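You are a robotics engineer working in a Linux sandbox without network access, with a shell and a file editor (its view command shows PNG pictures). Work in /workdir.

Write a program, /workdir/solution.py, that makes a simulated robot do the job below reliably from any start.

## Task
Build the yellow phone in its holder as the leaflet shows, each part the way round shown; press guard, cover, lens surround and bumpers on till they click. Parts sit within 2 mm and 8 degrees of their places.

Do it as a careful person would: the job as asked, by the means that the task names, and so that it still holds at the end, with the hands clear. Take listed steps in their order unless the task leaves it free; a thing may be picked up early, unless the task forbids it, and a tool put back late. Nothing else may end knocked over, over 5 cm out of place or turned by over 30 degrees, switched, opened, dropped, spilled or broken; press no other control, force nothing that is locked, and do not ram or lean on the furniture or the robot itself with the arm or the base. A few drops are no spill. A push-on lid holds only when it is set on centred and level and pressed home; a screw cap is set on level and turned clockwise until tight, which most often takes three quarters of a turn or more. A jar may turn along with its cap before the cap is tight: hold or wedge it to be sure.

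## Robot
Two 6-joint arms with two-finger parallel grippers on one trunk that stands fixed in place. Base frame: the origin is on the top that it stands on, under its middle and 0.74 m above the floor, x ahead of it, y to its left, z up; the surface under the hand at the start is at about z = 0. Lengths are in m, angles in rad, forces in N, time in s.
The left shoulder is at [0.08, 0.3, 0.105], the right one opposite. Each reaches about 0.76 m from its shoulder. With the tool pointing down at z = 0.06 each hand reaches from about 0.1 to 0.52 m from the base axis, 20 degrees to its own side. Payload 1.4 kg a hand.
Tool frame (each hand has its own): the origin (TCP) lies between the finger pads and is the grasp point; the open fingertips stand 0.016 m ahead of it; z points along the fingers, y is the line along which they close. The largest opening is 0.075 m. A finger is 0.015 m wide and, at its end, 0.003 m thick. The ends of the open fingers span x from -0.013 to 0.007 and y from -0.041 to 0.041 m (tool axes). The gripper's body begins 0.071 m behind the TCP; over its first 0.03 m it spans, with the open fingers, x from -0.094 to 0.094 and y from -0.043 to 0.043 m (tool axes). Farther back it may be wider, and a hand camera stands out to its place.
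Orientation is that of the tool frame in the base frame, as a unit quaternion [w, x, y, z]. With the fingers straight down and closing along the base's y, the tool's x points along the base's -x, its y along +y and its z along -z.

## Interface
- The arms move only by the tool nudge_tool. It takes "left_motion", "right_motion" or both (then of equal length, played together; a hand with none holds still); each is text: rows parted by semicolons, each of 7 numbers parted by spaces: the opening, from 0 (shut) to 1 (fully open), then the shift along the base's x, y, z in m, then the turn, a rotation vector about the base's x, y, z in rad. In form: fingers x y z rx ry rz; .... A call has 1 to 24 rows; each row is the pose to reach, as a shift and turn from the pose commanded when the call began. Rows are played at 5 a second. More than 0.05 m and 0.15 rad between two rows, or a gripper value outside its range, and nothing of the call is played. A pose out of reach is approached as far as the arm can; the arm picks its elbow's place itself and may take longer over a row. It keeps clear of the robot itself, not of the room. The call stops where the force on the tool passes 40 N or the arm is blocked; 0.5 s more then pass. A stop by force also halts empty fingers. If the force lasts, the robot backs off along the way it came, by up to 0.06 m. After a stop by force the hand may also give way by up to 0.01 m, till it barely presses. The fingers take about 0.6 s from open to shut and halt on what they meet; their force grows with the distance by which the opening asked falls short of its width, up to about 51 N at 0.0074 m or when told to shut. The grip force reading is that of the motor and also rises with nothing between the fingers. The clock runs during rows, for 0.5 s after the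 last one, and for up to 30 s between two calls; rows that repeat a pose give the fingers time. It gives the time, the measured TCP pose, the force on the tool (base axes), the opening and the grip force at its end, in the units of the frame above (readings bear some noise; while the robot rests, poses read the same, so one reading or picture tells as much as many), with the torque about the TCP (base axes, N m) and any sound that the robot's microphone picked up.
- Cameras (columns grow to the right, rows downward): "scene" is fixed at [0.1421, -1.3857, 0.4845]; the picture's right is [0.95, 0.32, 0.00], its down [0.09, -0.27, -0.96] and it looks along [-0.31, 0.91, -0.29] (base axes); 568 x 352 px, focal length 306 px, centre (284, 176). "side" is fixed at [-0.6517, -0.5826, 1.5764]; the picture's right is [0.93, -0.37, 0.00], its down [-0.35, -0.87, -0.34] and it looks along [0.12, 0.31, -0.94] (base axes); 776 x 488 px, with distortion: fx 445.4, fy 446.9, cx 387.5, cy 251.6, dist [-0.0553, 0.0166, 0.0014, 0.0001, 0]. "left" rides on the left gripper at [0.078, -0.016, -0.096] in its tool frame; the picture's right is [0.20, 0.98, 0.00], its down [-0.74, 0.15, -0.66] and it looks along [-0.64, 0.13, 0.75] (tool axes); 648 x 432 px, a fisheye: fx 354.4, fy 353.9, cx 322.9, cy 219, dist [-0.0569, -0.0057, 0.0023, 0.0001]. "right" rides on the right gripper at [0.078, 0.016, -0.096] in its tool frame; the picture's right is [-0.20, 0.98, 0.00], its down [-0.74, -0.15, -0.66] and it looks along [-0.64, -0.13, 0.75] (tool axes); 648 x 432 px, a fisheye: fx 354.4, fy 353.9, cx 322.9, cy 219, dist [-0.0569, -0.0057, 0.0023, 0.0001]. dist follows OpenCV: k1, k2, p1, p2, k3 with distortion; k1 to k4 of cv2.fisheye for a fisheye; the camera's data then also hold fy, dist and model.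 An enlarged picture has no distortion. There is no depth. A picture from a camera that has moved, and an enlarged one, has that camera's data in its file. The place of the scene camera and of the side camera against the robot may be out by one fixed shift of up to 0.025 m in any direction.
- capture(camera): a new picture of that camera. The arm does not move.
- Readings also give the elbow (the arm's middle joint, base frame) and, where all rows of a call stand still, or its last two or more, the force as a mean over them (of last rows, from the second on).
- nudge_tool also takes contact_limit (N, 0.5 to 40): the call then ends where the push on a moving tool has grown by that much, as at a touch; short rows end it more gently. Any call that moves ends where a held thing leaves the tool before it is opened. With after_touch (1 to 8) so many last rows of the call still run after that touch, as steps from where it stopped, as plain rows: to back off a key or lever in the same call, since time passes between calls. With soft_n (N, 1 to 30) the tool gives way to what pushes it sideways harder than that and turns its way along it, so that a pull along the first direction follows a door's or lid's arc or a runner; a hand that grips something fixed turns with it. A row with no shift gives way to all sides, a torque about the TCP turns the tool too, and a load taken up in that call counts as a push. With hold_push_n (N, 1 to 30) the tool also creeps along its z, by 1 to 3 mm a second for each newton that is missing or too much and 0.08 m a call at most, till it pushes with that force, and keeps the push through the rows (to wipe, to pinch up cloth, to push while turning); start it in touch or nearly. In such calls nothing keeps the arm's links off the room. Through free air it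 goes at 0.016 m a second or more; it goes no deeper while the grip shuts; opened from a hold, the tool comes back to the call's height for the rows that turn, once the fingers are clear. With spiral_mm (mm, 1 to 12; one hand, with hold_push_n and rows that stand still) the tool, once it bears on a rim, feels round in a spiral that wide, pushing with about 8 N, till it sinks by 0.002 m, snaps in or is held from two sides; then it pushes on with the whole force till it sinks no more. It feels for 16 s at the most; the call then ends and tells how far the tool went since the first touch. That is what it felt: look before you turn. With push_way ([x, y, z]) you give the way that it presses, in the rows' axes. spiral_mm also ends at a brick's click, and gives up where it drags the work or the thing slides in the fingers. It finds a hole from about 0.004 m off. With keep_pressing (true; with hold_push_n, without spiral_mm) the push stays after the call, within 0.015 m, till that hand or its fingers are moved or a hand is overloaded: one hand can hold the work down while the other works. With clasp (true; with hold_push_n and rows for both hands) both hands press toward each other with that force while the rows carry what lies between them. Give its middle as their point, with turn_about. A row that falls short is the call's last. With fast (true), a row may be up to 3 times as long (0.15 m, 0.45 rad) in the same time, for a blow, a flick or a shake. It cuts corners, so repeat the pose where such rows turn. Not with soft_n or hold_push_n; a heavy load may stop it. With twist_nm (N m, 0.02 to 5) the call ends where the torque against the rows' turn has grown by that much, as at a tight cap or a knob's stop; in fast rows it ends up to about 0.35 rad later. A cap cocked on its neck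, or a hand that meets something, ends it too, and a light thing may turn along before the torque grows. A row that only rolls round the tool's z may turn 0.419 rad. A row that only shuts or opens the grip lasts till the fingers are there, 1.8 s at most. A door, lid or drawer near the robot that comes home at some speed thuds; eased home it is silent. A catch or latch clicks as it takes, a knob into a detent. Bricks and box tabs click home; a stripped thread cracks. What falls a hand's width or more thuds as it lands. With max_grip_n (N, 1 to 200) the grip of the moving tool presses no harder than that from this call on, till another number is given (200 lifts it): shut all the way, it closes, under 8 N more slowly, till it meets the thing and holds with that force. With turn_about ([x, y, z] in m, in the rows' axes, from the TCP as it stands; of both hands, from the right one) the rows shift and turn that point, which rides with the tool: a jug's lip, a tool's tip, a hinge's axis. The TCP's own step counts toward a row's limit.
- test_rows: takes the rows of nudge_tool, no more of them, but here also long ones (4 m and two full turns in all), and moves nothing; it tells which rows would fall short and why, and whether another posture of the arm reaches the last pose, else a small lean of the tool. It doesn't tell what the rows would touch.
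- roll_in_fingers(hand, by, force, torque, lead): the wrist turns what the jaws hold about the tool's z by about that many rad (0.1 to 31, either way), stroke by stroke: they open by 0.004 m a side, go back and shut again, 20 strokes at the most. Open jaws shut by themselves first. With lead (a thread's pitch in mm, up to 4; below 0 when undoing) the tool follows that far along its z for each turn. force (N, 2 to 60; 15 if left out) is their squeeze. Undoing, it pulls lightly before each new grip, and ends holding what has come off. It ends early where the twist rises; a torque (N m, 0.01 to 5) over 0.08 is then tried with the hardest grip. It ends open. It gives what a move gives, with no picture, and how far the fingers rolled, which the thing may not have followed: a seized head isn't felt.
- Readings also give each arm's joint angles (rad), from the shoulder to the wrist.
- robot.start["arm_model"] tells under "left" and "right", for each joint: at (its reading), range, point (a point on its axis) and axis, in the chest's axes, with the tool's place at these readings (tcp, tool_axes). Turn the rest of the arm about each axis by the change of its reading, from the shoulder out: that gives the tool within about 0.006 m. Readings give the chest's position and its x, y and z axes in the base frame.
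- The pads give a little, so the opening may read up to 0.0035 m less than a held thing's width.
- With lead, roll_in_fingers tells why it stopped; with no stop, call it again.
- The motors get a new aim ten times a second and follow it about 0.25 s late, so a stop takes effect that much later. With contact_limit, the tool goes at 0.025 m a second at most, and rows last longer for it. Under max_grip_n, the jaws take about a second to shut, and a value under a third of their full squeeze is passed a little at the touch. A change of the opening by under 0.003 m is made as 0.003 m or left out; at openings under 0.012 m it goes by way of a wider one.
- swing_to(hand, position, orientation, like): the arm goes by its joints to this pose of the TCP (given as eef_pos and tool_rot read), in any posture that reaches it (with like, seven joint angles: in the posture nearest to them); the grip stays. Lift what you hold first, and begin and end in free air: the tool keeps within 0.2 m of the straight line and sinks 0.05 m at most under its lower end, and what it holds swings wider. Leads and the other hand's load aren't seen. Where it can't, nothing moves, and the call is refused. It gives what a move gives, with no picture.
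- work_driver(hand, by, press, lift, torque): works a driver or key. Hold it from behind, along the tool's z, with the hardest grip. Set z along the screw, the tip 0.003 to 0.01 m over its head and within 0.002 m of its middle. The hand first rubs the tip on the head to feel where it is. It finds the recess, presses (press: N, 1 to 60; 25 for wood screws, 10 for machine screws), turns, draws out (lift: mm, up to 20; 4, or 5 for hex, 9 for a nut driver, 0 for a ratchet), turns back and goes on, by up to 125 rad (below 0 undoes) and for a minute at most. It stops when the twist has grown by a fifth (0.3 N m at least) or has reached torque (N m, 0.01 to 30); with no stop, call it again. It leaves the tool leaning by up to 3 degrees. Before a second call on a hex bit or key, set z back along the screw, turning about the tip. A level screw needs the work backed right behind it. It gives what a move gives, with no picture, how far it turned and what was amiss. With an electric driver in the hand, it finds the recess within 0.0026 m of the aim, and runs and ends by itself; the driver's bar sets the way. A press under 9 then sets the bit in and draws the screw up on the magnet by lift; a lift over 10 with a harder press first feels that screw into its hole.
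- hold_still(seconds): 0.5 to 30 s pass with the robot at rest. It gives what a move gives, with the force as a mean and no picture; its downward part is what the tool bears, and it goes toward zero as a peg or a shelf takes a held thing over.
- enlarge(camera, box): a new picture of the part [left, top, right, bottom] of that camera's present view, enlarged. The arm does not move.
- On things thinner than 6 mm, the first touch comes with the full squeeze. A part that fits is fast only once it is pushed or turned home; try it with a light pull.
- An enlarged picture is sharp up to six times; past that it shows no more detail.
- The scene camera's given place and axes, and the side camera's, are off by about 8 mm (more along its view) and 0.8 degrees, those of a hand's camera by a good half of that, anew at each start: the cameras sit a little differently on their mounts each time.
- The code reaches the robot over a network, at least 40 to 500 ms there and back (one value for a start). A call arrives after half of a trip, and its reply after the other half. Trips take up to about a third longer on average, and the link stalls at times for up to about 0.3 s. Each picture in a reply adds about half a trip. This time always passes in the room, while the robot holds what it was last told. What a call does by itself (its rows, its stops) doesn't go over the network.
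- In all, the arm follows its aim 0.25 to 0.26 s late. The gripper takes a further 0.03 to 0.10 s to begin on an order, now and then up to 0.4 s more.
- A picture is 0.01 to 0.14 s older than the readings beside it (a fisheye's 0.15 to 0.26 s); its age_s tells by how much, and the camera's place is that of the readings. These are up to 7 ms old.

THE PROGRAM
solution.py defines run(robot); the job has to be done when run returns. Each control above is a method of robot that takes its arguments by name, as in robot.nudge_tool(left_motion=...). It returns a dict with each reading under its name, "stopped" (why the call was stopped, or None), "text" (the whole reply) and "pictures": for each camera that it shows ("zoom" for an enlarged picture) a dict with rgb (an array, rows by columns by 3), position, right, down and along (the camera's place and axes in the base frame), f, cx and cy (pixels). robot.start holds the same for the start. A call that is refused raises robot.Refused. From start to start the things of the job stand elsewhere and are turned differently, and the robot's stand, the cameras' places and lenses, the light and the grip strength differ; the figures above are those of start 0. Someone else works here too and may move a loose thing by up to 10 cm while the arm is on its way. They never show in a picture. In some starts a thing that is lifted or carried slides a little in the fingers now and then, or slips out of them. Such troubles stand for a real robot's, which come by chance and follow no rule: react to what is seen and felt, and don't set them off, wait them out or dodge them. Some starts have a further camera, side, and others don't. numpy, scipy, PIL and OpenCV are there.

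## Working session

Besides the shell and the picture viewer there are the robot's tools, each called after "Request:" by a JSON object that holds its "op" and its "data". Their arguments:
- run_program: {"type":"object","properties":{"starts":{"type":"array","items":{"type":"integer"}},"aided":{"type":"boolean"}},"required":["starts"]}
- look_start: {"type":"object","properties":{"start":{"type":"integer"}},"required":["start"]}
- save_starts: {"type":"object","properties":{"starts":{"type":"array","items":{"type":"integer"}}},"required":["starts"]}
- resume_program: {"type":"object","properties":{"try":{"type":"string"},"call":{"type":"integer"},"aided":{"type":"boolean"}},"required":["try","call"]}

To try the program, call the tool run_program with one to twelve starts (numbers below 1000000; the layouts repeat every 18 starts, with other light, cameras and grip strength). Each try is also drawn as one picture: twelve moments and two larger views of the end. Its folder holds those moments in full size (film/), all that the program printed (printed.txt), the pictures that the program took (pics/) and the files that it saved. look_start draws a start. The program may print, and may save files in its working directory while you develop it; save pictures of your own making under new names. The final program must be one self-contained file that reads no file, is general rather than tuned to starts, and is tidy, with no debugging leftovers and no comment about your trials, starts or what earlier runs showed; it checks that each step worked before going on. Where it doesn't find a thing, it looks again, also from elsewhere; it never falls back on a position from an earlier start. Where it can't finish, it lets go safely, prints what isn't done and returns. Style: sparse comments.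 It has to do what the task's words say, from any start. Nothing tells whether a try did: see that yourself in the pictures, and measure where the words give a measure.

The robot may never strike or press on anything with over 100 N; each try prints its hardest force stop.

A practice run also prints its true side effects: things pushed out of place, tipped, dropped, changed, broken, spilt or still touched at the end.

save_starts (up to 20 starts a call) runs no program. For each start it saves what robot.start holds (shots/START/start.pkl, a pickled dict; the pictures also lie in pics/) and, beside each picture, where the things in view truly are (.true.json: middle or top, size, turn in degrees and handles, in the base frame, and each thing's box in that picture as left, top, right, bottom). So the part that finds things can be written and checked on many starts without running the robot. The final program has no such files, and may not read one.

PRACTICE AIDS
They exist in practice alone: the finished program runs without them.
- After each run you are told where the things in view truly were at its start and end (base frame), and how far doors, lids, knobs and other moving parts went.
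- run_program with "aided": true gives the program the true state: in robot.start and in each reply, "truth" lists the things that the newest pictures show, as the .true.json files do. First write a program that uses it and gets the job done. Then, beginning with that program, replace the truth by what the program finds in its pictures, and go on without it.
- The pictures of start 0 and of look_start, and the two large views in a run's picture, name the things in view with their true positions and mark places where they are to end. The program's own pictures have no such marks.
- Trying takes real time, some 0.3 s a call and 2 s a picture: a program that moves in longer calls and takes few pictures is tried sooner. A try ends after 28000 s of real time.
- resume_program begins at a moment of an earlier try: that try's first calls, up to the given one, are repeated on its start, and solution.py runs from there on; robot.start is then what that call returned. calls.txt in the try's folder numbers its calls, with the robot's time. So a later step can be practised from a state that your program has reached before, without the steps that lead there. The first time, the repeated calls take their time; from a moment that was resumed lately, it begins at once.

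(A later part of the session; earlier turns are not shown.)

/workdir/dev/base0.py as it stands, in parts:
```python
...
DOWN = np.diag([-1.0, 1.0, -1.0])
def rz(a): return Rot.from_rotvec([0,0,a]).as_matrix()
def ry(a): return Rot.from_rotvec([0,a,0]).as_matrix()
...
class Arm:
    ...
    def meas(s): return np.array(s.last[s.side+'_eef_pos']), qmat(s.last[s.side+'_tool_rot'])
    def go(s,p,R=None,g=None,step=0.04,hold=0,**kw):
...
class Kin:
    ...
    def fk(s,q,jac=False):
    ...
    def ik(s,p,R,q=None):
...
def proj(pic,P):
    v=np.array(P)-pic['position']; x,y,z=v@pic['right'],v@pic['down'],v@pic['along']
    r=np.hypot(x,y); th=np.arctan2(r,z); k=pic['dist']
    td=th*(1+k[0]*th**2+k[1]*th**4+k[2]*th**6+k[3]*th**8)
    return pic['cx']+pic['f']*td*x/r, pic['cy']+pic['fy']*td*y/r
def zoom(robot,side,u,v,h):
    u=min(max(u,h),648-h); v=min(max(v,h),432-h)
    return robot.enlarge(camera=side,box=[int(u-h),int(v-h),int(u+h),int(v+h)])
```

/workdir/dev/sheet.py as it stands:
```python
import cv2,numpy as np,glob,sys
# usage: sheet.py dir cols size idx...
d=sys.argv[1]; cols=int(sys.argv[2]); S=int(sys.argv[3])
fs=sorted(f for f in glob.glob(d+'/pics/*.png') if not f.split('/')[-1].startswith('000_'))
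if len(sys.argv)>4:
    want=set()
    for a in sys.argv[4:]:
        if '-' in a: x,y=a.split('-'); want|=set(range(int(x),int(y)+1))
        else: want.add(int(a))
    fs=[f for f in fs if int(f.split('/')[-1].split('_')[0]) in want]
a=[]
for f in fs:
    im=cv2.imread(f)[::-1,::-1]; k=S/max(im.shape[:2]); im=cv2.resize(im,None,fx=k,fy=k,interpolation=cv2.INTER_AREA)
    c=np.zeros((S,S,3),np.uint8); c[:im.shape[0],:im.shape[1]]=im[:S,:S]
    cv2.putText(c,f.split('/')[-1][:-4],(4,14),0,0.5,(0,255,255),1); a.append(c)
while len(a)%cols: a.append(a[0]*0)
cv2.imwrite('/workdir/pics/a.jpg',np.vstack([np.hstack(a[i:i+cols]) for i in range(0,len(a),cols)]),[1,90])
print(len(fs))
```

Request:
{"op": "run_program", "data": {"starts": [0]}}

```text
start 0: the program ran to its end; ended at 41 s after 49 calls; force stops 0; side effects: none; picture: runs/006_start0/film.png
truly, at the start (base frame, m): large camera module middle [0.479, 0.233, 0.013], turned 152.0 degrees; blue camera module middle [0.427, 0.002, 0.013], turned 84.0 degrees; selfie camera module middle [0.53, 0.277, 0.003], turned -36.0 degrees; red earpiece middle [0.319, 0.161, 0.012], turned 174.0 degrees; vibration motor middle [0.291, 0.067, 0.012], turned -114.0 degrees; black loudspeaker middle [0.534, -0.156, 0.013], turned -79.0 degrees; green port board middle [0.365, -0.18, 0.018], turned -90.0 degrees; green logic board middle [0.45, 0.125, 0.018], turned -90.0 degrees; orange-banded battery middle [0.432, -0.13, 0.013], turned 103.0 degrees; white board guard middle [0.45, 0.195, 0.018], turned -90.0 degrees; ribbed back cover middle [0.48, -0.01, 0.019], turned -90.0 degrees; silver lens surround middle [0.465, -0.225, 0.018], turned -90.0 degrees; orange corner bumper middle [0.257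, -0.075, 0.012], turned 71.0 degrees; orange corner bumper middle [0.245, -0.223, 0.012], turned 120.0 degrees; orange corner bumper middle [0.238, -0.299, 0.003], turned -180.0 degrees; yellow polishing cloth middle [0.458, -0.439, 0.016], its own corners [[0.453, -0.442, 0.001], [0.412, -0.531, 0.002], [0.473, -0.547, 0.009], [0.538, -0.322, 0.003]], 36% lying open
truly, at the end (base frame, m): large camera module middle [0.479, 0.233, 0.013], turned 152.0 degrees; blue camera module middle [0.427, 0.002, 0.013], turned 84.0 degrees; selfie camera module middle [0.53, 0.277, 0.003], turned -36.0 degrees; red earpiece middle [0.319, 0.161, 0.012], turned 174.0 degrees; vibration motor middle [0.291, 0.067, 0.012], turned -114.0 degrees; black loudspeaker middle [0.534, -0.156, 0.013], turned -79.0 degrees; green port board middle [0.365, -0.18, 0.018], turned -90.0 degrees; green logic board middle [0.45, 0.125, 0.018], turned -90.0 degrees; orange-banded battery middle [0.432, -0.13, 0.013], turned 103.0 degrees; white board guard middle [0.45, 0.195, 0.018], turned -90.0 degrees; ribbed back cover middle [0.48, -0.01, 0.019], turned -90.0 degrees; silver lens surround middle [0.465, -0.225, 0.018], turned -90.0 degrees; orange corner bumper middle [0.257, -0.075, 0.012], turned 71.0 degrees; orange corner bumper middle [0.245, -0.223, 0.012], turned 120.0 degrees; orange corner bumper middle [0.238, -0.299, 0.003], turned -180.0 degrees; yellow phone frame middle [0.37, -0.01, 0.016], turned -90.0 degrees
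0.3] op 0.0751 None []
left t 23.4 cmd [0.3595 0.0995 0.07  ] err [-0.5  0.5 -0.2] [0.     0.3438 0.1146] F [-0.5, 1.0, -0.7] op 0.0751 None []
left t 24.2 cmd [0.3595 0.1015 0.07  ] err [ 0.2 -0.7 -0.4] [0.     0.2292 0.2292] F [0.2, -0.6, 1.1] op 0.0751 None []
left t 24.9 cmd [0.3595 0.0995 0.07  ] err [-0.1  0.8 -0.5] [0.     0.2292 0.1146] F [-1.4, 1.1, -0.4] op 0.0751 None []
left t 25.7 cmd [0.3595 0.0995 0.0705] err [-0.1  0.7 -0.4] [0.     0.2292 0.1146] F [-1.3, 0.7, -0.4] op 0.0751 None []
left t 26.5 cmd [0.3595 0.0995 0.071 ] err [-0.1  0.7 -0.9] [0.     0.2292 0.1146] F [0.1, -0.1, -0.6] op 0.0751 None []
left t 27.2 cmd [0.3595 0.0995 0.0715] err [ 0.4  1.1 -0.4] [0.     0.2292 0.1146] F [-0.8, 0.8, -0.7] op 0.0751 None []
left t 28.0 cmd [0.3595 0.0995 0.072 ] err [ 0.6  0.3 -0.2] [-0.1146  0.1146  0.1146] F [-0.1, 0.0, -0.9] op 0.0751 None []
left t 28.8 cmd [0.3595 0.0995 0.0725] err [ 0.6  0.2 -0.7] [-0.1146  0.1146  0.1146] F [-0.4, 0.8, -1.0] op 0.0751 None []
left t 29.5 cmd [0.3595 0.0995 0.072 ] err [ 0.6  0.2 -0.2] [-0.1146  0.1146  0.1146] F [-0.9, 0.6, -1.1] op 0.0751 None []
left t 30.3 cmd [0.3595 0.0995 0.0715] err [0.5 0.1 0.3] [-0.1146  0.1146  0.    ] F [0.6, -0.1, -0.4] op 0.0751 None []
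left t 31.0 cmd [0.3595 0.0995 0.071 ] err [0.5 0.1 0.8] [-0.1146  0.1146  0.    ] F [-0.3, 0.1, -0.7] op 0.0751 None []
left t 31.8 cmd [0.3595 0.0995 0.0705] err [0.1 0.  0.5] [-0.1146  0.1146  0.    ] F [0.5, -0.1, 0.6] op 0.0751 None []
left t 32.6 cmd [0.3595 0.0995 0.07  ] err [0.1 0.  1. ] [-0.1146  0.1146  0.    ] F [0.0, -0.4, 1.1] op 0.0751 None []
left t 33.3 cmd [0.3595 0.0995 0.0695] err [0.5 0.1 1.4] [-0.1146  0.1146  0.1146] F [1.3, -0.3, 0.2] op 0.0751 None []
left t 34.1 cmd [0.3595 0.0995 0.0715] err [ 0.  -0.3 -0.5] [-0.1146  0.1146  0.    ] F [-0.2, 0.4, 0.1] op 0.0751 None []
left t 34.9 cmd [0.3595 0.0995 0.0695] err [1.1 0.5 1.5] [-0.1146  0.      0.2292] F [2.1, -0.2, 1.1] op 0.0751 None []
left t 35.6 cmd [0.3595 0.0995 0.0715] err [ 0.7  0.4 -0.5] [-0.1146  0.1146  0.1146] F [-0.6, -0.3, 0.6] op 0.0751 None []
left t 36.4 cmd [0.3595 0.0995 0.0695] err [ 0.2 -0.1  0.1] [-0.1146  0.1146  0.1146] F [-0.6, 0.8, 0.5] op 0.0751 None []
[0.3598, 0.0996, 0.0696] [0.2, 0.2, 0.4] [0.527, 0.504, 0.0, 1.414, 1.227, 1.569, 0.529]
[0.3598, 0.0996, 0.0696] [0.2, -0.4, 1.5] [0.527, 0.504, 0.0, 1.414, 1.227, 1.569, 0.529]
[0.3598, 0.0996, 0.0696] [-0.2, -1.1, 0.7] [0.527, 0.504, 0.0, 1.414, 1.227, 1.569, 0.529]
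17.14397692680359
```

```bash
cd /workdir; head -28 runs/006_start0/printed.txt | cut -c1-130
```

```text
left t 2.0 cmd [0.36 0.1  0.07] err [-1.  -0.1  1.9] [ 0.1146  0.3438 -0.3438] F [-1.5, 0.9, 0.0] op 0.0751 None []
left t 2.7 cmd [0.3605 0.1    0.07  ] err [-1.5 -0.1  1.9] [ 0.1146  0.3438 -0.3438] F [-0.6, 1.0, -0.2] op 0.0751 None []
left t 3.5 cmd [0.361 0.1   0.07 ] err [-1.7  0.3  1.8] [ 0.1146  0.3438 -0.3438] F [-1.0, 0.6, 0.0] op 0.0751 None []
left t 4.3 cmd [0.3615 0.1    0.07  ] err [-2.2  0.2  1.9] [ 0.1146  0.3438 -0.3438] F [-1.6, -0.3, 0.6] op 0.0751 None []
left t 5.0 cmd [0.362 0.1   0.07 ] err [-1.1  0.1  1.5] [ 0.1146  0.3438 -0.2292] F [-4.9, 1.5, -1.3] op 0.0751 None []
left t 5.8 cmd [0.3625 0.1    0.07  ] err [-1.8 -0.2  1.7] [ 0.      0.2292 -0.2292] F [-1.5, 1.4, 0.6] op 0.0751 None []
left t 6.6 cmd [0.362 0.1   0.07 ] err [-1.3 -0.2  1.7] [ 0.      0.2292 -0.2292] F [-1.5, 0.5, 0.5] op 0.0751 None []
left t 7.3 cmd [0.3615 0.1    0.07  ] err [-0.8 -0.2  1.7] [ 0.      0.2292 -0.2292] F [-0.6, 0.5, 0.2] op 0.0751 None []
left t 8.1 cmd [0.361 0.1   0.07 ] err [ 0.5 -0.9  1. ] [-0.2292  0.     -0.1146] F [2.2, -1.2, 1.3] op 0.0751 None []
left t 8.8 cmd [0.3605 0.1    0.07  ] err [ 0.6 -0.9  0.6] [-0.1146  0.1146  0.    ] F [1.0, 0.4, 1.1] op 0.0751 None []
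left t 9.6 cmd [0.36 0.1  0.07] err [-0.3  0.1 -1.3] [0.1146 0.3438 0.    ] F [0.2, 0.4, 0.6] op 0.0751 None []
left t 10.4 cmd [0.3595 0.1    0.07  ] err [ 0.2  0.2 -1.3] [0.1146 0.3438 0.    ] F [0.7, -0.2, 0.0] op 0.0751 None []
left t 11.1 cmd [0.3615 0.1    0.07  ] err [-0.4 -0.2 -0.1] [0.     0.2292 0.    ] F [-1.9, -0.1, 0.6] op 0.0751 None []
left t 11.9 cmd [0.3595 0.1    0.07  ] err [ 1.1 -0.7 -0.2] [0.     0.2292 0.    ] F [0.2, -0.2, 0.3] op 0.0751 None []
left t 12.7 cmd [0.3615 0.1    0.07  ] err [ 0.  -0.6  0.2] [-0.1146  0.1146  0.1146] F [-2.1, 0.0, -0.8] op 0.0751 None []
left t 13.4 cmd [0.3595 0.1    0.07  ] err [ 1.6 -1.3  0.4] [-0.1146  0.1146  0.    ] F [0.1, -1.0, 0.0] op 0.0751 None []
left t 14.2 cmd [0.3595 0.1005 0.07  ] err [ 1.7 -0.3  0. ] [0.     0.2292 0.2292] F [3.9, -2.5, 0.3] op 0.0751 None []
left t 15.1 cmd [0.3595 0.101  0.07  ] err [-0.3  0.4 -1.5] [0.1146 0.4584 0.2292] F [-4.0, 2.4, -1.6] op 0.0751 None []
left t 15.8 cmd [0.3595 0.1015 0.07  ] err [-0.4 -0.4 -1.4] [0.1146 0.4584 0.2292] F [0.6, -0.2, 0.3] op 0.0751 None []
left t 16.6 cmd [0.3595 0.102  0.07  ] err [-0.4 -0.9 -1.3] [0.1146 0.4584 0.2292] F [-0.4, 0.8, -1.0] op 0.0751 None []
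left t 17.3 cmd [0.3595 0.1025 0.07  ] err [-0.3 -0.6 -1.4] [0.1146 0.4584 0.2292] F [2.2, -2.1, -0.1] op 0.0751 None []
left t 18.1 cmd [0.3595 0.102  0.07  ] err [-0.5 -0.1 -1.4] [0.1146 0.4584 0.2292] F [-0.6, -0.9, -0.9] op 0.0751 None []
left t 18.9 cmd [0.3595 0.1015 0.07  ] err [-0.5 -0.1 -1.4] [0.1146 0.4584 0.2292] F [-1.6, 1.1, -1.5] op 0.0751 None []
left t 19.6 cmd [0.3595 0.101  0.07  ] err [0.2 0.  0. ] [0.     0.2292 0.1146] F [2.5, -1.2, 1.2] op 0.0751 None []
left t 20.4 cmd [0.3595 0.1005 0.07  ] err [ 0.   0.3 -0.2] [0.     0.2292 0.1146] F [-0.4, 0.6, 0.2] op 0.0751 None []
left t 21.1 cmd [0.3595 0.1    0.07  ] err [0.1 0.4 0.4] [-0.1146  0.1146  0.    ] F [2.3, -1.0, -0.1] op 0.0751 None []
left t 21.9 cmd [0.3595 0.0995 0.07  ] err [-0.2  0.1 -0.1] [0.     0.2292 0.1146] F [0.0, 0.1, 0.3] op 0.0751 None []
left t 22.7 cmd [0.3595 0.1015 0.07  ] err [-0.3 -1.1 -0.5] [0.     0.3438 0.1146] F [0.7, -0.5, 0.3] op 0.0751 None []
```

```bash
cd /workdir && cat >> dev/base0.py <<'EOF'

LOG=[]
def log(tag,arm,r):
    p=list(r['pictures'].values())[0]
    LOG.append(dict(tag=tag,side=arm.side,pic=p,read={k:v for k,v in arm.last.items() if k not in('pictures','text','truth')},cmd=(arm.p.copy(),arm.R.copy())))
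    return p
def dump(): pickle.dump(LOG,open('log.pkl','wb'))
def pose(side,p,yaw,tilt=0.0):
    a=np.arctan2(p[1]-(0.3 if side=='left' else -0.3),p[0]-0.06)
    return rz(a)@ry(tilt)@rz(yaw-a)@DOWN
def go_ok(arm,K,p,R,**kw):
    q,m=K.ik(np.array(p),R)
    if m<0.03: print('skip',p,m); return False
    w=np.linalg.norm(Rot.from_matrix(R@arm.R.T).as_rotvec())
    if w>1.6:
        q0,_=K.ik(arm.p,arm.R); pm,Rm=K.fk((q+q0)/2); arm.go(pm,Rm)
    arm.go(p,R,**kw); return True
EOF
cat > dev/e4.py <<'EOF'
def run(robot):
    A={s:Arm(robot,s) for s in('left','right')}; K={s:Kin(robot.start,s) for s in A}
    F=np.array([0.27,0.04,0.018])
    for side,sg in(('left',1),('right',-1)):
        a=A[side]
        for dy in (0.04,-0.04):
          P=F+[0,dy,0]
          for yaw,tilt in ((0.9*sg,0),(0,0),(-0.8*sg,0.15),(-1.57*sg,0),(-2.5*sg,0)):
            p=P+rz(yaw)@[0.015,0,0.05]
            if not go_ok(a,K[side],p,pose(side,p,yaw,tilt),hold=2): continue
            pic=log('frame',a,robot.capture(camera=side))
            u,v=proj(pic,P); log('framez',a,zoom(robot,side,u,v,110))
        a.go([0.25,0.2*sg,0.08],DOWN)
        for g in (1,0.5,0.2,0.0):
            a.go(a.p,g=g,hold=5)
            pic=log('finger',a,robot.capture(camera=side))
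            mp,mR=a.meas()
            for yy in ((-1,1) if g>0.3 else (0,)):
                u,v=proj(pic,mp+mR@[0,yy*0.0375*g,0.005]); log('fingerz',a,zoom(robot,side,u,v,60))
        a.go([0.3,0.32*sg,0.11],DOWN,g=1)
    dump()
EOF
cat dev/base0.py dev/e4.py > solution.py
```

```text
(no output)
```

Request:
{"op": "run_program", "data": {"starts": [1]}}

```text
start 1: the program ran to its end; ended at 84 s after 83 calls; force stops 0; side effects: none; picture: runs/007_start1/film.png
truly, at the start (base frame, m): large camera module middle [0.4, 0.332, 0.004], turned -129.0 degrees; blue camera module middle [0.272, 0.146, 0.013], turned -177.0 degrees; selfie camera module middle [0.282, 0.287, 0.012], turned -56.0 degrees; black loudspeaker middle [0.28, -0.092, 0.013], turned 127.0 degrees; green port board middle [0.265, -0.13, 0.018], turned -90.0 degrees; green logic board middle [0.35, 0.175, 0.018], turned -90.0 degrees; orange-banded battery middle [0.405, -0.108, 0.013], turned 104.0 degrees; white board guard middle [0.35, 0.245, 0.018], turned -90.0 degrees; ribbed back cover middle [0.38, 0.04, 0.019], turned -90.0 degrees; silver lens surround middle [0.365, -0.175, 0.018], turned -90.0 degrees; yellow polishing cloth middle [0.358, -0.389, 0.016], its own corners [[0.353, -0.392, 0.001], [0.312, -0.481, 0.002], [0.373, -0.497, 0.009], [0.438, -0.272, 0.003]], 36% lying open; purple screen cloth middle [0.367, 0.508, 0.014], its own corners [[0.26, 0.552, 0.009], [0.276, 0.529, 0.001], [0.446, 0.484, 0.001], [0.441, 0.59, 0.001]], 36% lying open; blue work board middle [0.28, 0.04, 0.009], turned -90.0 degrees; yellow phone frame middle [0.27, 0.04, 0.016], turned -90.0 degrees; phone building leaflet middle [0.555, 0.034, 0.133], turned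 -90.0 degrees
truly, at the end (base frame, m): large camera module middle [0.4, 0.332, 0.004], turned -129.0 degrees; blue camera module middle [0.272, 0.146, 0.013], turned -177.0 degrees; selfie camera module middle [0.282, 0.287, 0.012], turned -56.0 degrees; red earpiece middle [0.23, 0.2, 0.012], turned 110.0 degrees; vibration motor middle [0.179, -0.006, 0.012], turned 45.0 degrees; black loudspeaker middle [0.28, -0.092, 0.013], turned 127.0 degrees; green port board middle [0.265, -0.13, 0.018], turned -90.0 degrees; green logic board middle [0.35, 0.175, 0.018], turned -90.0 degrees; orange-banded battery middle [0.405, -0.108, 0.013], turned 104.0 degrees; white board guard middle [0.35, 0.245, 0.018], turned -90.0 degrees; ribbed back cover middle [0.38, 0.04, 0.019], turned -90.0 degrees; silver lens surround middle [0.365, -0.175, 0.018], turned -90.0 degrees; orange corner bumper middle [0.161, 0.1, 0.012], turned -118.0 degrees; orange corner bumper middle [0.148, -0.171, 0.012], turned -109.0 degrees; yellow polishing cloth middle [0.358, -0.389, 0.016], its own corners [[0.353, -0.392, 0.001], [0.312, -0.481, 0.002], [0.373, -0.497, 0.009], [0.438, -0.272, 0.003]], 36% lying open; purple screen cloth middle [0.367, 0.508, 0.014], its own corners [[0.26, 0.552, 0.009], [0.276, 0.529, 0.001], [0.446, 0.484, 0.001], [0.441, 0.59, 0.001]], 36% lying open
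7] op 0.0749 None []
left t 36.6 cmd [0.25 0.2  0.08] err [ 1.  -1.1 -1. ] [ 0.2292  0.1146 -0.2292] F [-0.3, -1.0, 0.8] op 0.0381 None []
left t 38.8 cmd [0.25 0.2  0.08] err [ 0.6 -1.  -0.9] [ 0.2292  0.2292 -0.3438] F [0.9, -0.3, -0.8] op 0.015 None []
left t 41.0 cmd [0.25 0.2  0.08] err [ 0.7 -1.1 -0.9] [ 0.2292  0.2292 -0.3438] F [0.5, -0.4, -0.6] op 0.0 None []
left t 42.6 cmd [0.3  0.32 0.11] err [-0.5  1.5  0.1] [ 0.573  -0.2292  0.1146] F [-3.5, 0.1, -1.4] op 0.0749 None []
right t 45.6 cmd [0.2793 0.0683 0.068 ] err [0.5759 2.4499 0.1   ] [ 0.1032 -0.0498  0.1272] F [-1.2, -0.5, -0.6] op 0.0749 None []
right t 48.1 cmd [0.285 0.08  0.068] err [ 1.5 -0.2  0.8] [ 0.573  -0.3438 -0.1146] F [-0.1, -1.5, 0.2] op 0.0749 None []
skip [0.2805 0.0908 0.068 ] -9
skip [0.27  0.095 0.068] -0.03347991351144031
right t 50.7 cmd [0.2627 0.0598 0.0683] err [ 0.6918  0.4983 -2.8911] [-0.0395  0.2531 -0.0115] F [3.2, 4.5, 0.1] op 0.0749 None []
right t 53.5 cmd [0.258 0.089 0.068] err [ 0.5172  0.4229 -1.7   ] [-0.1452  0.2897 -0.0731] F [0.7, 0.5, 0.4] op 0.0749 None []
right t 56.9 cmd [0.2479 0.0079 0.0722] err [-0.6232  0.2341 -1.6772] [-0.0867  0.2102  0.3198] F [1.1, 1.0, -0.2] op 0.0749 None []
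right t 60.5 cmd [ 0.2793 -0.0117  0.068 ] err [-0.2241 -0.5501 -1.2   ] [-0.3629  0.3025  0.1272] F [-0.3, 0.0, -0.6] op 0.0749 None []
right t 63.0 cmd [0.285 0.    0.068] err [ 0.9 -0.4  1.4] [ 0.2292 -0.3438 -0.2292] F [-0.6, -0.6, -0.7] op 0.0749 None []
skip [0.2805 0.0108 0.068 ] 0.021735576312003513
right t 66.6 cmd [0.27  0.015 0.068] err [ 1.0881  0.     -1.8   ] [-0.0811 -0.081  -0.4406] F [-0.2, 1.4, -0.4] op 0.0749 None []
right t 69.2 cmd [0.258 0.009 0.068] err [ 0.7172  0.0229 -1.3   ] [-0.3262  0.1084 -0.0731] F [0.5, 0.8, 0.5] op 0.0749 None []
right t 73.6 cmd [ 0.25 -0.2   0.08] err [1.1 0.1 0. ] [-0.2292  0.1146  0.3438] F [0.8, 0.9, 1.5] op 0.0749 None []
right t 75.4 cmd [ 0.25 -0.2   0.08] err [ 1.1  0.2 -0.1] [-0.2292  0.1146  0.3438] F [0.6, 0.8, 0.3] op 0.0749 None []
right t 77.7 cmd [ 0.25 -0.2   0.08] err [ 0.7  0.  -0.4] [-0.2292  0.1146  0.1146] F [0.0, 0.1, 0.5] op 0.0381 None []
right t 80.0 cmd [ 0.25 -0.2   0.08] err [ 0.7  0.1 -0.5] [-0.2292  0.1146  0.1146] F [0.5, -1.0, -0.4] op 0.015 None []
right t 82.1 cmd [ 0.25 -0.2   0.08] err [ 0.6 -0.3 -0.5] [-0.2292  0.1146  0.1146] F [0.3, 0.9, 0.0] op 0.0 None []
right t 83.7 cmd [ 0.3  -0.32  0.11] err [-1.1 -0.4 -0.8] [-0.3438  0.      0.    ] F [-0.8, 0.3, -1.4] op 0.0749 None []
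```

```bash
cd /workdir; d=$(ls -d runs/* | tail -1); echo $d; grep skip $d/printed.txt; python3 -c "
import pickle
L=pickle.load(open('$d/log.pkl','rb'))
print([(i,l['tag']) for i,l in enumerate(L)])"; ls $d/pics/*.png | xargs -n1 basename | tr '\n' ' '
```

```text
runs/007_start1
skip [ 0.2805 -0.0108  0.068 ] 0.022197420629880282
skip [0.2805 0.0908 0.068 ] -9
skip [0.27  0.095 0.068] -0.03347991351144031
skip [0.2805 0.0108 0.068 ] 0.021735576312003513
[(0, 'frame'), (1, 'framez'), (2, 'frame'), (3, 'framez'), (4, 'frame'), (5, 'framez'), (6, 'frame'), (7, 'framez'), (8, 'frame'), (9, 'framez'), (10, 'frame'), (11, 'framez'), (12, 'frame'), (13, 'framez'), (14, 'frame'), (15, 'framez'), (16, 'frame'), (17, 'framez'), (18, 'finger'), (19, 'fingerz'), (20, 'fingerz'), (21, 'finger'), (22, 'fingerz'), (23, 'fingerz'), (24, 'finger'), (25, 'fingerz'), (26, 'finger'), (27, 'fingerz'), (28, 'frame'), (29, 'framez'), (30, 'frame'), (31, 'framez'), (32, 'frame'), (33, 'framez'), (34, 'frame'), (35, 'framez'), (36, 'frame'), (37, 'framez'), (38, 'frame'), (39, 'framez'), (40, 'frame'), (41, 'framez'), (42, 'finger'), (43, 'fingerz'), (44, 'fingerz'), (45, 'finger'), (46, 'fingerz'), (47, 'fingerz'), (48, 'finger'), (49, 'fingerz'), (50, 'finger'), (51, 'fingerz')]
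000_left.png 000_right.png 000_scene.png 000_side.png 002_left.png 003_zoom.png 005_left.png 007_zoom.png 009_left.png 010_zoom.png 012_left.png 013_zoom.png 016_left.png 017_zoom.png 021_left.png 022_zoom.png 024_left.png 025_zoom.png 028_left.png 029_zoom.png 031_left.png 032_zoom.png 036_left.png 037_zoom.png 038_zoom.png 040_left.png 041_zoom.png 042_zoom.png 045_left.png 046_zoom.png 048_left.png 049_zoom.png 053_right.png 054_zoom.png 056_right.png 057_zoom.png 061_right.png 062_zoom.png 066_right.png 067_zoom.png 070_right.png 071_zoom.png 073_right.png 074_zoom.png 077_right.png 078_zoom.png 082_right.png 083_zoom.png 084_zoom.png 086_right.png 087_zoom.png 088_zoom.png 090_right.png 091_zoom.png 094_right.png 095_zoom.png 
```

```bash
cd /workdir; python3 dev/sheet.py runs/007_start1 4 400 3 7 10 13 17 22 25 29 37 38 41 42 46 49 48 95
```

```text
16
```

View /workdir/pics/a.jpg

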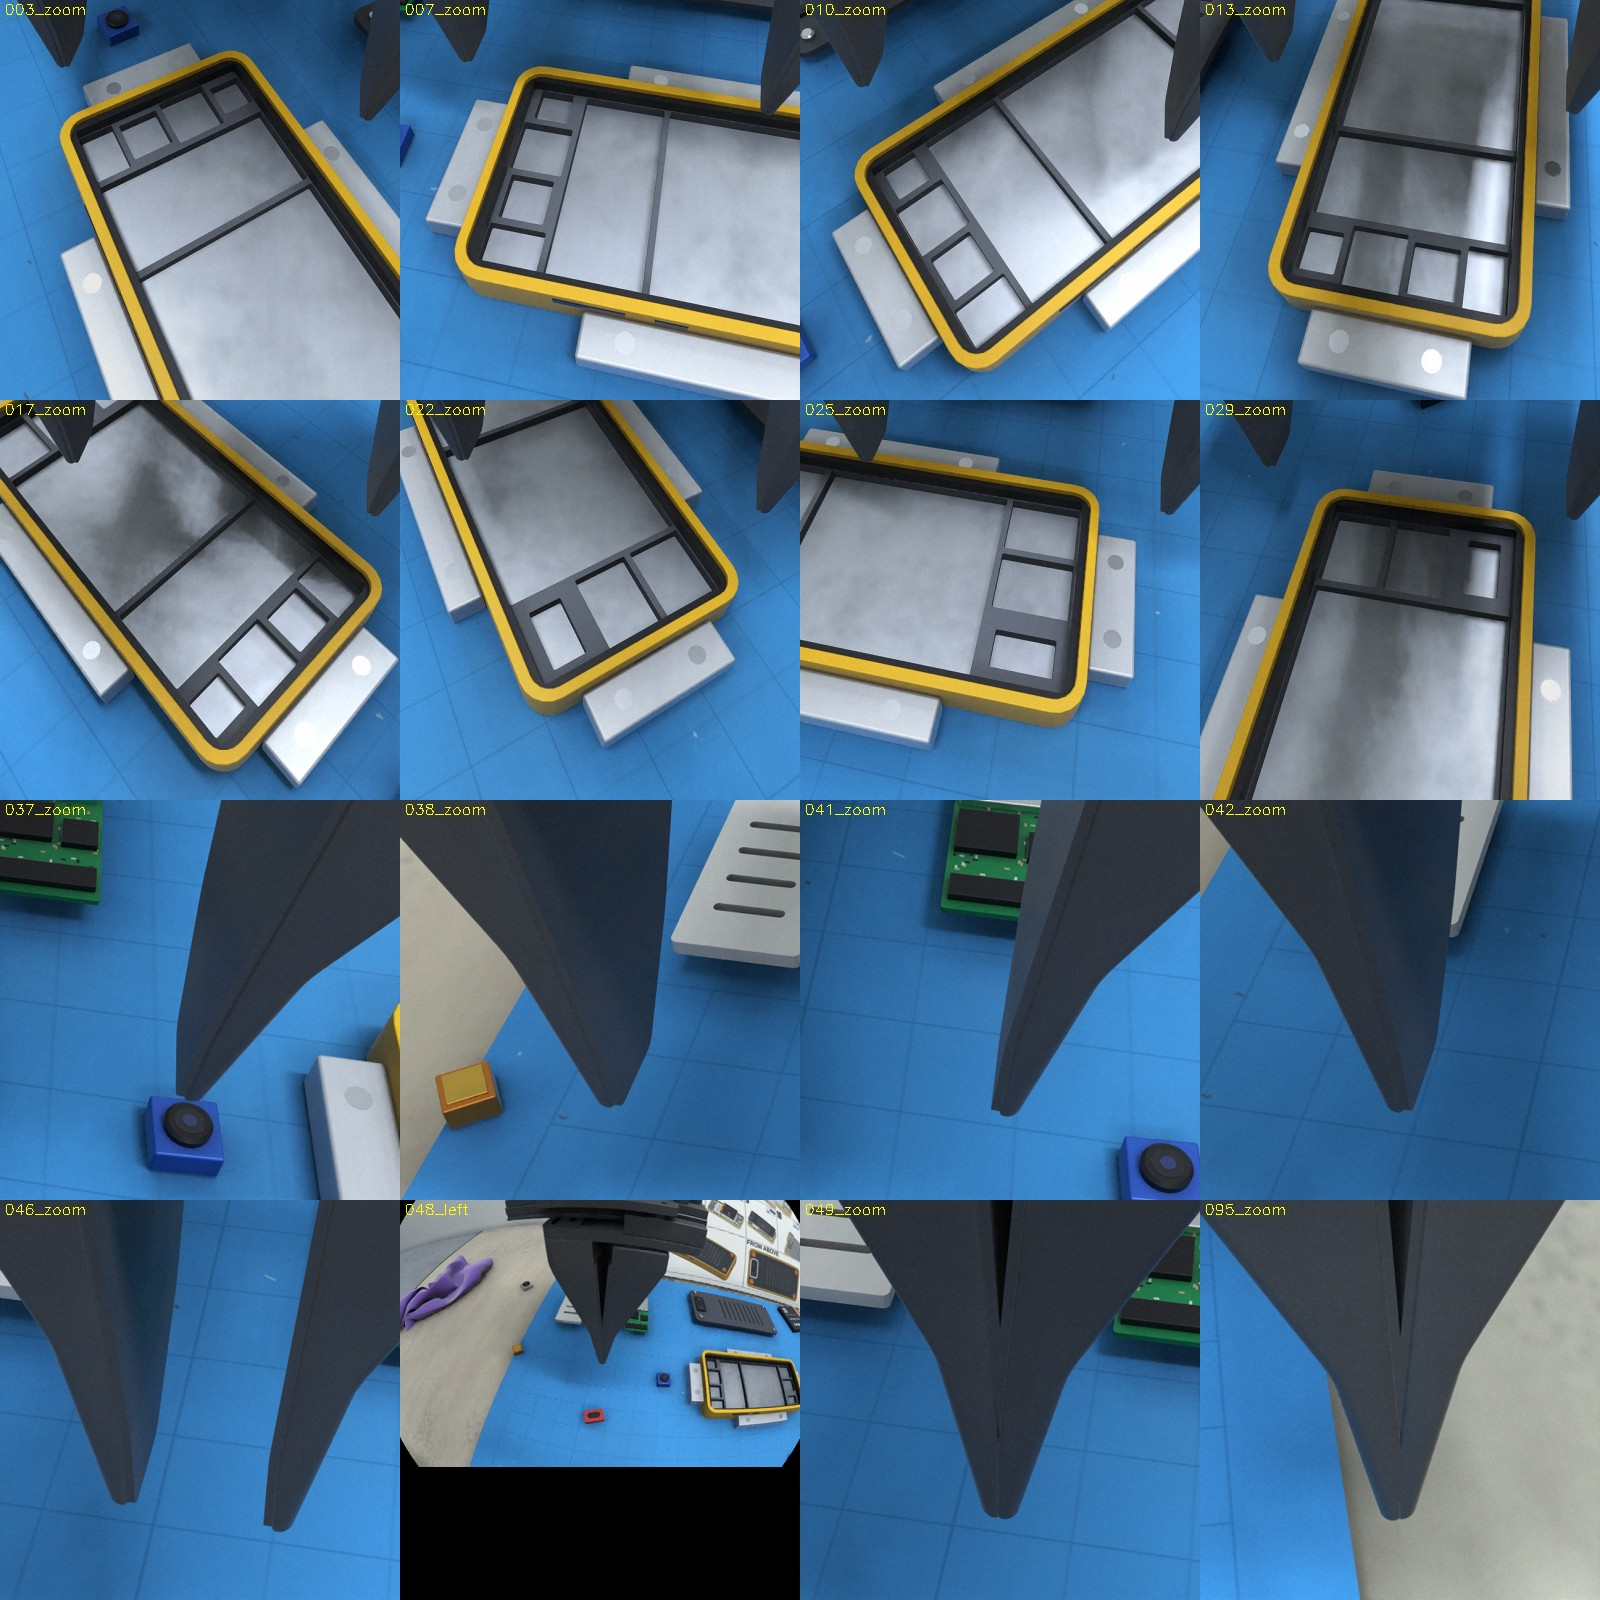

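```bash
cd /workdir && cat > dev/vis0.py <<'EOF'
import numpy as np, cv2, pickle
from scipy.spatial.transform import Rotation as Rot
from scipy.optimize import least_squares
np.set_printoptions(precision=4, suppress=True, linewidth=200)
class View:
    def __init__(s,p):
        s.rgb=p['rgb']; s.R=Rot.from_matrix(np.array([p['right'],p['down'],p['along']]).T).as_matrix(); s.c=np.array(p['position'],float)*1000
        s.f=np.array([p['f'],p.get('fy',p['f'])]); s.o=np.array([p['cx'],p['cy']]); s.k=p.get('dist')
    def project(s,P,R=None,c=None):
        v=(P-(s.c if c is None else c))@(s.R if R is None else R)
        if s.k is None: return v[...,:2]/v[...,2:]*s.f+s.o-0.5
        r=np.hypot(v[...,0],v[...,1])+1e-9; th=np.arctan2(r,v[...,2]); t=th*th; k=s.k
        return v[...,:2]*(th*(1+t*(k[0]+t*(k[1]+t*(k[2]+t*k[3]))))/r)[...,None]*s.f+s.o-0.5
def samp(img,uv):
    uv=uv.astype(np.float32); sh=uv.shape[:-1]; u=uv.reshape(-1,sh[-1],2) if len(sh)>1 else uv[None]
    o=cv2.remap(img,u[...,0].copy(),u[...,1].copy(),cv2.INTER_LINEAR,borderMode=cv2.BORDER_REPLICATE)
    return o.reshape(sh+img.shape[2:])
def rect(v,cx,cy,z,w,h,res,img=None):
    # picture up = +x, left = +y
    X=cx+(h/2-np.arange(int(h*res))/res); Y=cy+(w/2-np.arange(int(w*res))/res)
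    P=np.stack(np.broadcast_arrays(X[:,None],Y[None],z),-1).astype(float)
    uv=v.project(P).astype(np.float32)
    return cv2.remap(v.rgb if img is None else img,uv[...,0],uv[...,1],cv2.INTER_CUBIC)
def rrect(hx,hy,r,z,n=(12,26,4)):
    P=[];N=[]
    for sx,sy,a0 in((1,1,0),(-1,1,1),(-1,-1,2),(1,-1,3)):
        for a in (a0+(np.arange(n[2])+.5)/n[2])*np.pi/2:
            d=np.array([np.cos(a),np.sin(a)]); P.append([sx*(hx-r),sy*(hy-r)]+r*d); N.append(d)
    for s in(1,-1):
        for t in np.linspace(-1,1,n[1]): P.append([s*hx,t*(hy-r-.5)]); N.append([s,0])
        for t in np.linspace(-1,1,n[0]): P.append([t*(hx-r-.5),s*hy]); N.append([0,s])
    P=np.c_[np.array(P),np.full(len(P),z)]; N=np.c_[np.array(N),np.zeros(len(P))]
    return P,N
def yellow(rgb):
    f=rgb.astype(np.float32); return (f[...,0]+f[...,1])/2-f[...,2]-np.maximum(0,f[...,0]-1.6*f[...,1])*2
def normals(v,P,N,T=None):
    uv=v.project(P); T=np.cross(N,[0,0,1]) if T is None else T
    t=v.project(P+T*.1)-uv; n=np.c_[t[:,1],-t[:,0]]; n/=np.linalg.norm(n,axis=1)[:,None]
    n*=np.sign(((v.project(P+N*.1)-uv)*n).sum(1))[:,None]
    return uv,n
def search(img,uv,n,rng,sign):
    s=np.arange(-rng-2,rng+2.01,0.5); pr=samp(img,uv[:,None]+n[:,None]*s[None,:,None])
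    g=pr[:,4:]-pr[:,:-4]; s=s[2:-2]
    g=np.linalg.norm(g,axis=2) if g.ndim==3 else g*np.reshape(sign,(-1,1))
    i=np.clip((g*(1-0.3*(s/(rng+1))**2)).argmax(1),1,len(s)-2); j=np.arange(len(g))
    a,b,c=g[j,i-1],g[j,i],g[j,i+1]; d=np.clip(0.5*(a-c)/np.minimum(a-2*b+c,-1e-3),-1,1)
    h,w=img.shape[:2]; ok=(uv>rng+2).all(1)&(uv[:,0]<w-rng-3)&(uv[:,1]<h-rng-3)
    return s[i]+d*.5,b*ok
EOF
cat > /tmp/f1.py <<'EOF'
exec(open('/workdir/dev/vis0.py').read())
L=pickle.load(open('/workdir/runs/007_start1/log.pkl','rb'))
F=np.array([270,40,0.])
out=[]
for i,l in enumerate(L):
    if l['tag']!='framez': continue
    v=View(l['pic']); v.c=v.c-F; R0,c0=v.R.copy(),v.c.copy()
    Y=cv2.GaussianBlur(yellow(v.rgb),(0,0),0.8)
    m=(rect(v,0,0,23.5,220,140,1,np.clip(Y,0,80))).astype(np.float32)
    best=None
    for a in np.arange(-8,9,2):
      for sc in(.94,1,1.06):
        T=np.zeros((90,160),np.float32); P,_=rrect(31.5*sc,68.5*sc,6,0,(80,160,12)); P=Rot.from_rotvec([0,0,np.radians(a)]).apply(P)
        T[np.round(45-P[:,0]).astype(int),np.round(80-P[:,1]).astype(int)]=1
        r=cv2.matchTemplate(m,T,cv2.TM_CCORR)/T.sum(); _,mx,_,loc=cv2.minMaxLoc(r)
        if best is None or mx>best[0]: best=(mx,a,sc,70-(loc[1]+45),110-(loc[0]+80))
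    _,a,sc,dx,dy=best; Rz=Rot.from_rotvec([0,0,-np.radians(a)]).as_matrix()
    v.c=Rz@(v.c-[dx,dy,23.5])/sc+[0,0,23.5]; v.R=Rz@v.R
    for rng in(12,8,5,3):
        Pi,Ni=rrect(30,67,4.5,23.5); Po,No=rrect(33,70,7.5,23.5)
        k=((v.c-Po)*No).sum(1)<-5; P=np.r_[Pi,Po[k]]; N=np.r_[-Ni,No[k]]
        uv,n=normals(v,P,N); d,g=search(Y,uv,n,rng,-1); ok=g>15; tgt=uv+n*d[:,None]
        def ps(x):
            Q=Rot.from_rotvec(x[:3]).as_matrix(); return Q@v.R,Q@v.c+x[3:]
        r=least_squares(lambda x:((v.project(P[ok],*ps(x))-tgt[ok])*n[ok]).sum(1),np.zeros(6),loss='cauchy',f_scale=rng/4,x_scale=[.01]*3+[1]*3)
        v.R,v.c=ps(r.x)
    print(i,l['side'],best,ok.sum(),np.median(abs(r.fun)).round(2),np.degrees(Rot.from_matrix(v.R@R0.T).as_rotvec()).round(2),(v.c-c0).round(1))
    out.append((i,v.R,v.c))
pickle.dump(out,open('/tmp/poses.pkl','wb'))
ims=[]
for j in(1,3,6):
    i,R,c=out[j]; v=View(L[i]['pic']); v.R=R;v.c=c
    ims.append(rect(v,0,38 if j<5 else -38,16,80,76,7)[...,::-1])
cv2.imwrite('/workdir/pics/a.jpg',np.hstack(ims))
EOF
python3 /tmp/f1.py
```

```text
1 left (45.359737396240234, np.int64(2), 0.94, 0, 5) 85 0.32 [ 0.22 -2.56 -1.7 ] [-7.8 -1.7  0. ]
3 left (47.401222229003906, np.int64(2), 0.94, -4, 7) 87 0.53 [ 2.56  0.16 -0.96] [ 2.7 -9.7  4.5]
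5 left (48.43741989135742, np.int64(2), 1, -5, 7) 93 0.58 [ 0.05  5.92 -1.38] [22.5 -6.6  8.6]
7 left (52.90545654296875, np.int64(2), 1, -4, 9) 99 0.27 [-0.29 -2.78 -1.65] [-0.6 -8.2 -0.2]
9 left (51.5200080871582, np.int64(2), 1, 0, 12) 81 0.44 [-0.19 -4.52 -1.68] [ -8.5 -12.3   7.2]
11 left (51.12421417236328, np.int64(2), 1, -2, 2) 74 0.23 [-0.6  -2.81 -1.84] [-8.8 -0.4 -0. ]
13 left (47.26246643066406, np.int64(0), 0.94, -4, -2) 90 0.61 [-1.28  3.02 -2.06] [8.7 3.1 9.1]
15 left (41.401893615722656, np.int64(2), 1, -6, 10) 96 0.52 [ 0.45 -2.34 -1.82] [  0.2 -10.8  -0.7]
17 left (36.7003059387207, np.int64(2), 1, -2, 13) 74 0.78 [ 1.88 -2.1  -1.8 ] [ -3.2 -19.    4.9]
29 right (54.03205490112305, np.int64(-2), 1, -6, 20) 125 0.33 [-4.1   1.22  2.47] [  6.1 -11.6  -5.4]
31 right (55.7976188659668, np.int64(-4), 1, -12, 23) 107 0.55 [-3.24  2.93  2.69] [ 15.9 -17.4   6.1]
33 right (47.61612319946289, np.int64(0), 1, -14, 18) 77 0.54 [-7.87  1.45  3.02] [20.1  8.   5.7]
35 right (35.172000885009766, np.int64(-2), 1, 0, 19) 82 0.57 [-4.9   2.08  2.48] [ 5.4 -7.1 -4.2]
37 right (37.49925231933594, np.int64(-2), 1, -7, 21) 75 0.57 [-5.14  3.7   2.06] [16.2 -8.2  9.4]
39 right (37.582576751708984, np.int64(-2), 0.94, -12, 11) 69 0.28 [-4.87  0.53  2.38] [17.6 -5.2 10.7]
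41 right (43.685760498046875, np.int64(0), 1, -11, 15) 62 0.2 [-4.62  0.83  2.37] [17.4 -2.4  8.3]
```

View /workdir/pics/a.jpg

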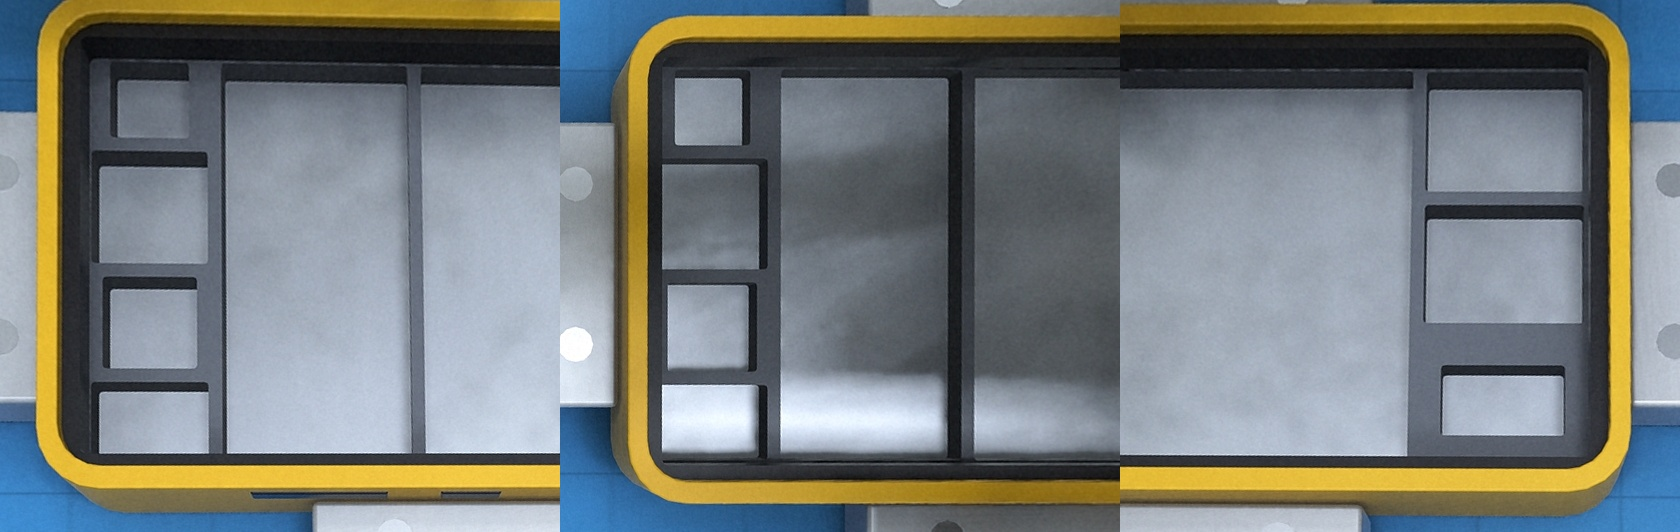

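```bash
cd /workdir && python3 -c "
import cv2,numpy as np
a=[]
for n,(x,y) in ((7,(130,70)),(25,(260,130)),(17,(290,230))):
    im=cv2.imread(f'runs/007_start1/pics/{n:03d}_zoom.png')[::-1,::-1][y:y+260,x:x+260]
    a.append(cv2.resize((255*(im/255.)**0.55).astype(np.uint8),None,fx=2,fy=2,interpolation=cv2.INTER_CUBIC))
cv2.imwrite('pics/a.jpg',np.hstack(a))"
```

```text
(no output)
```

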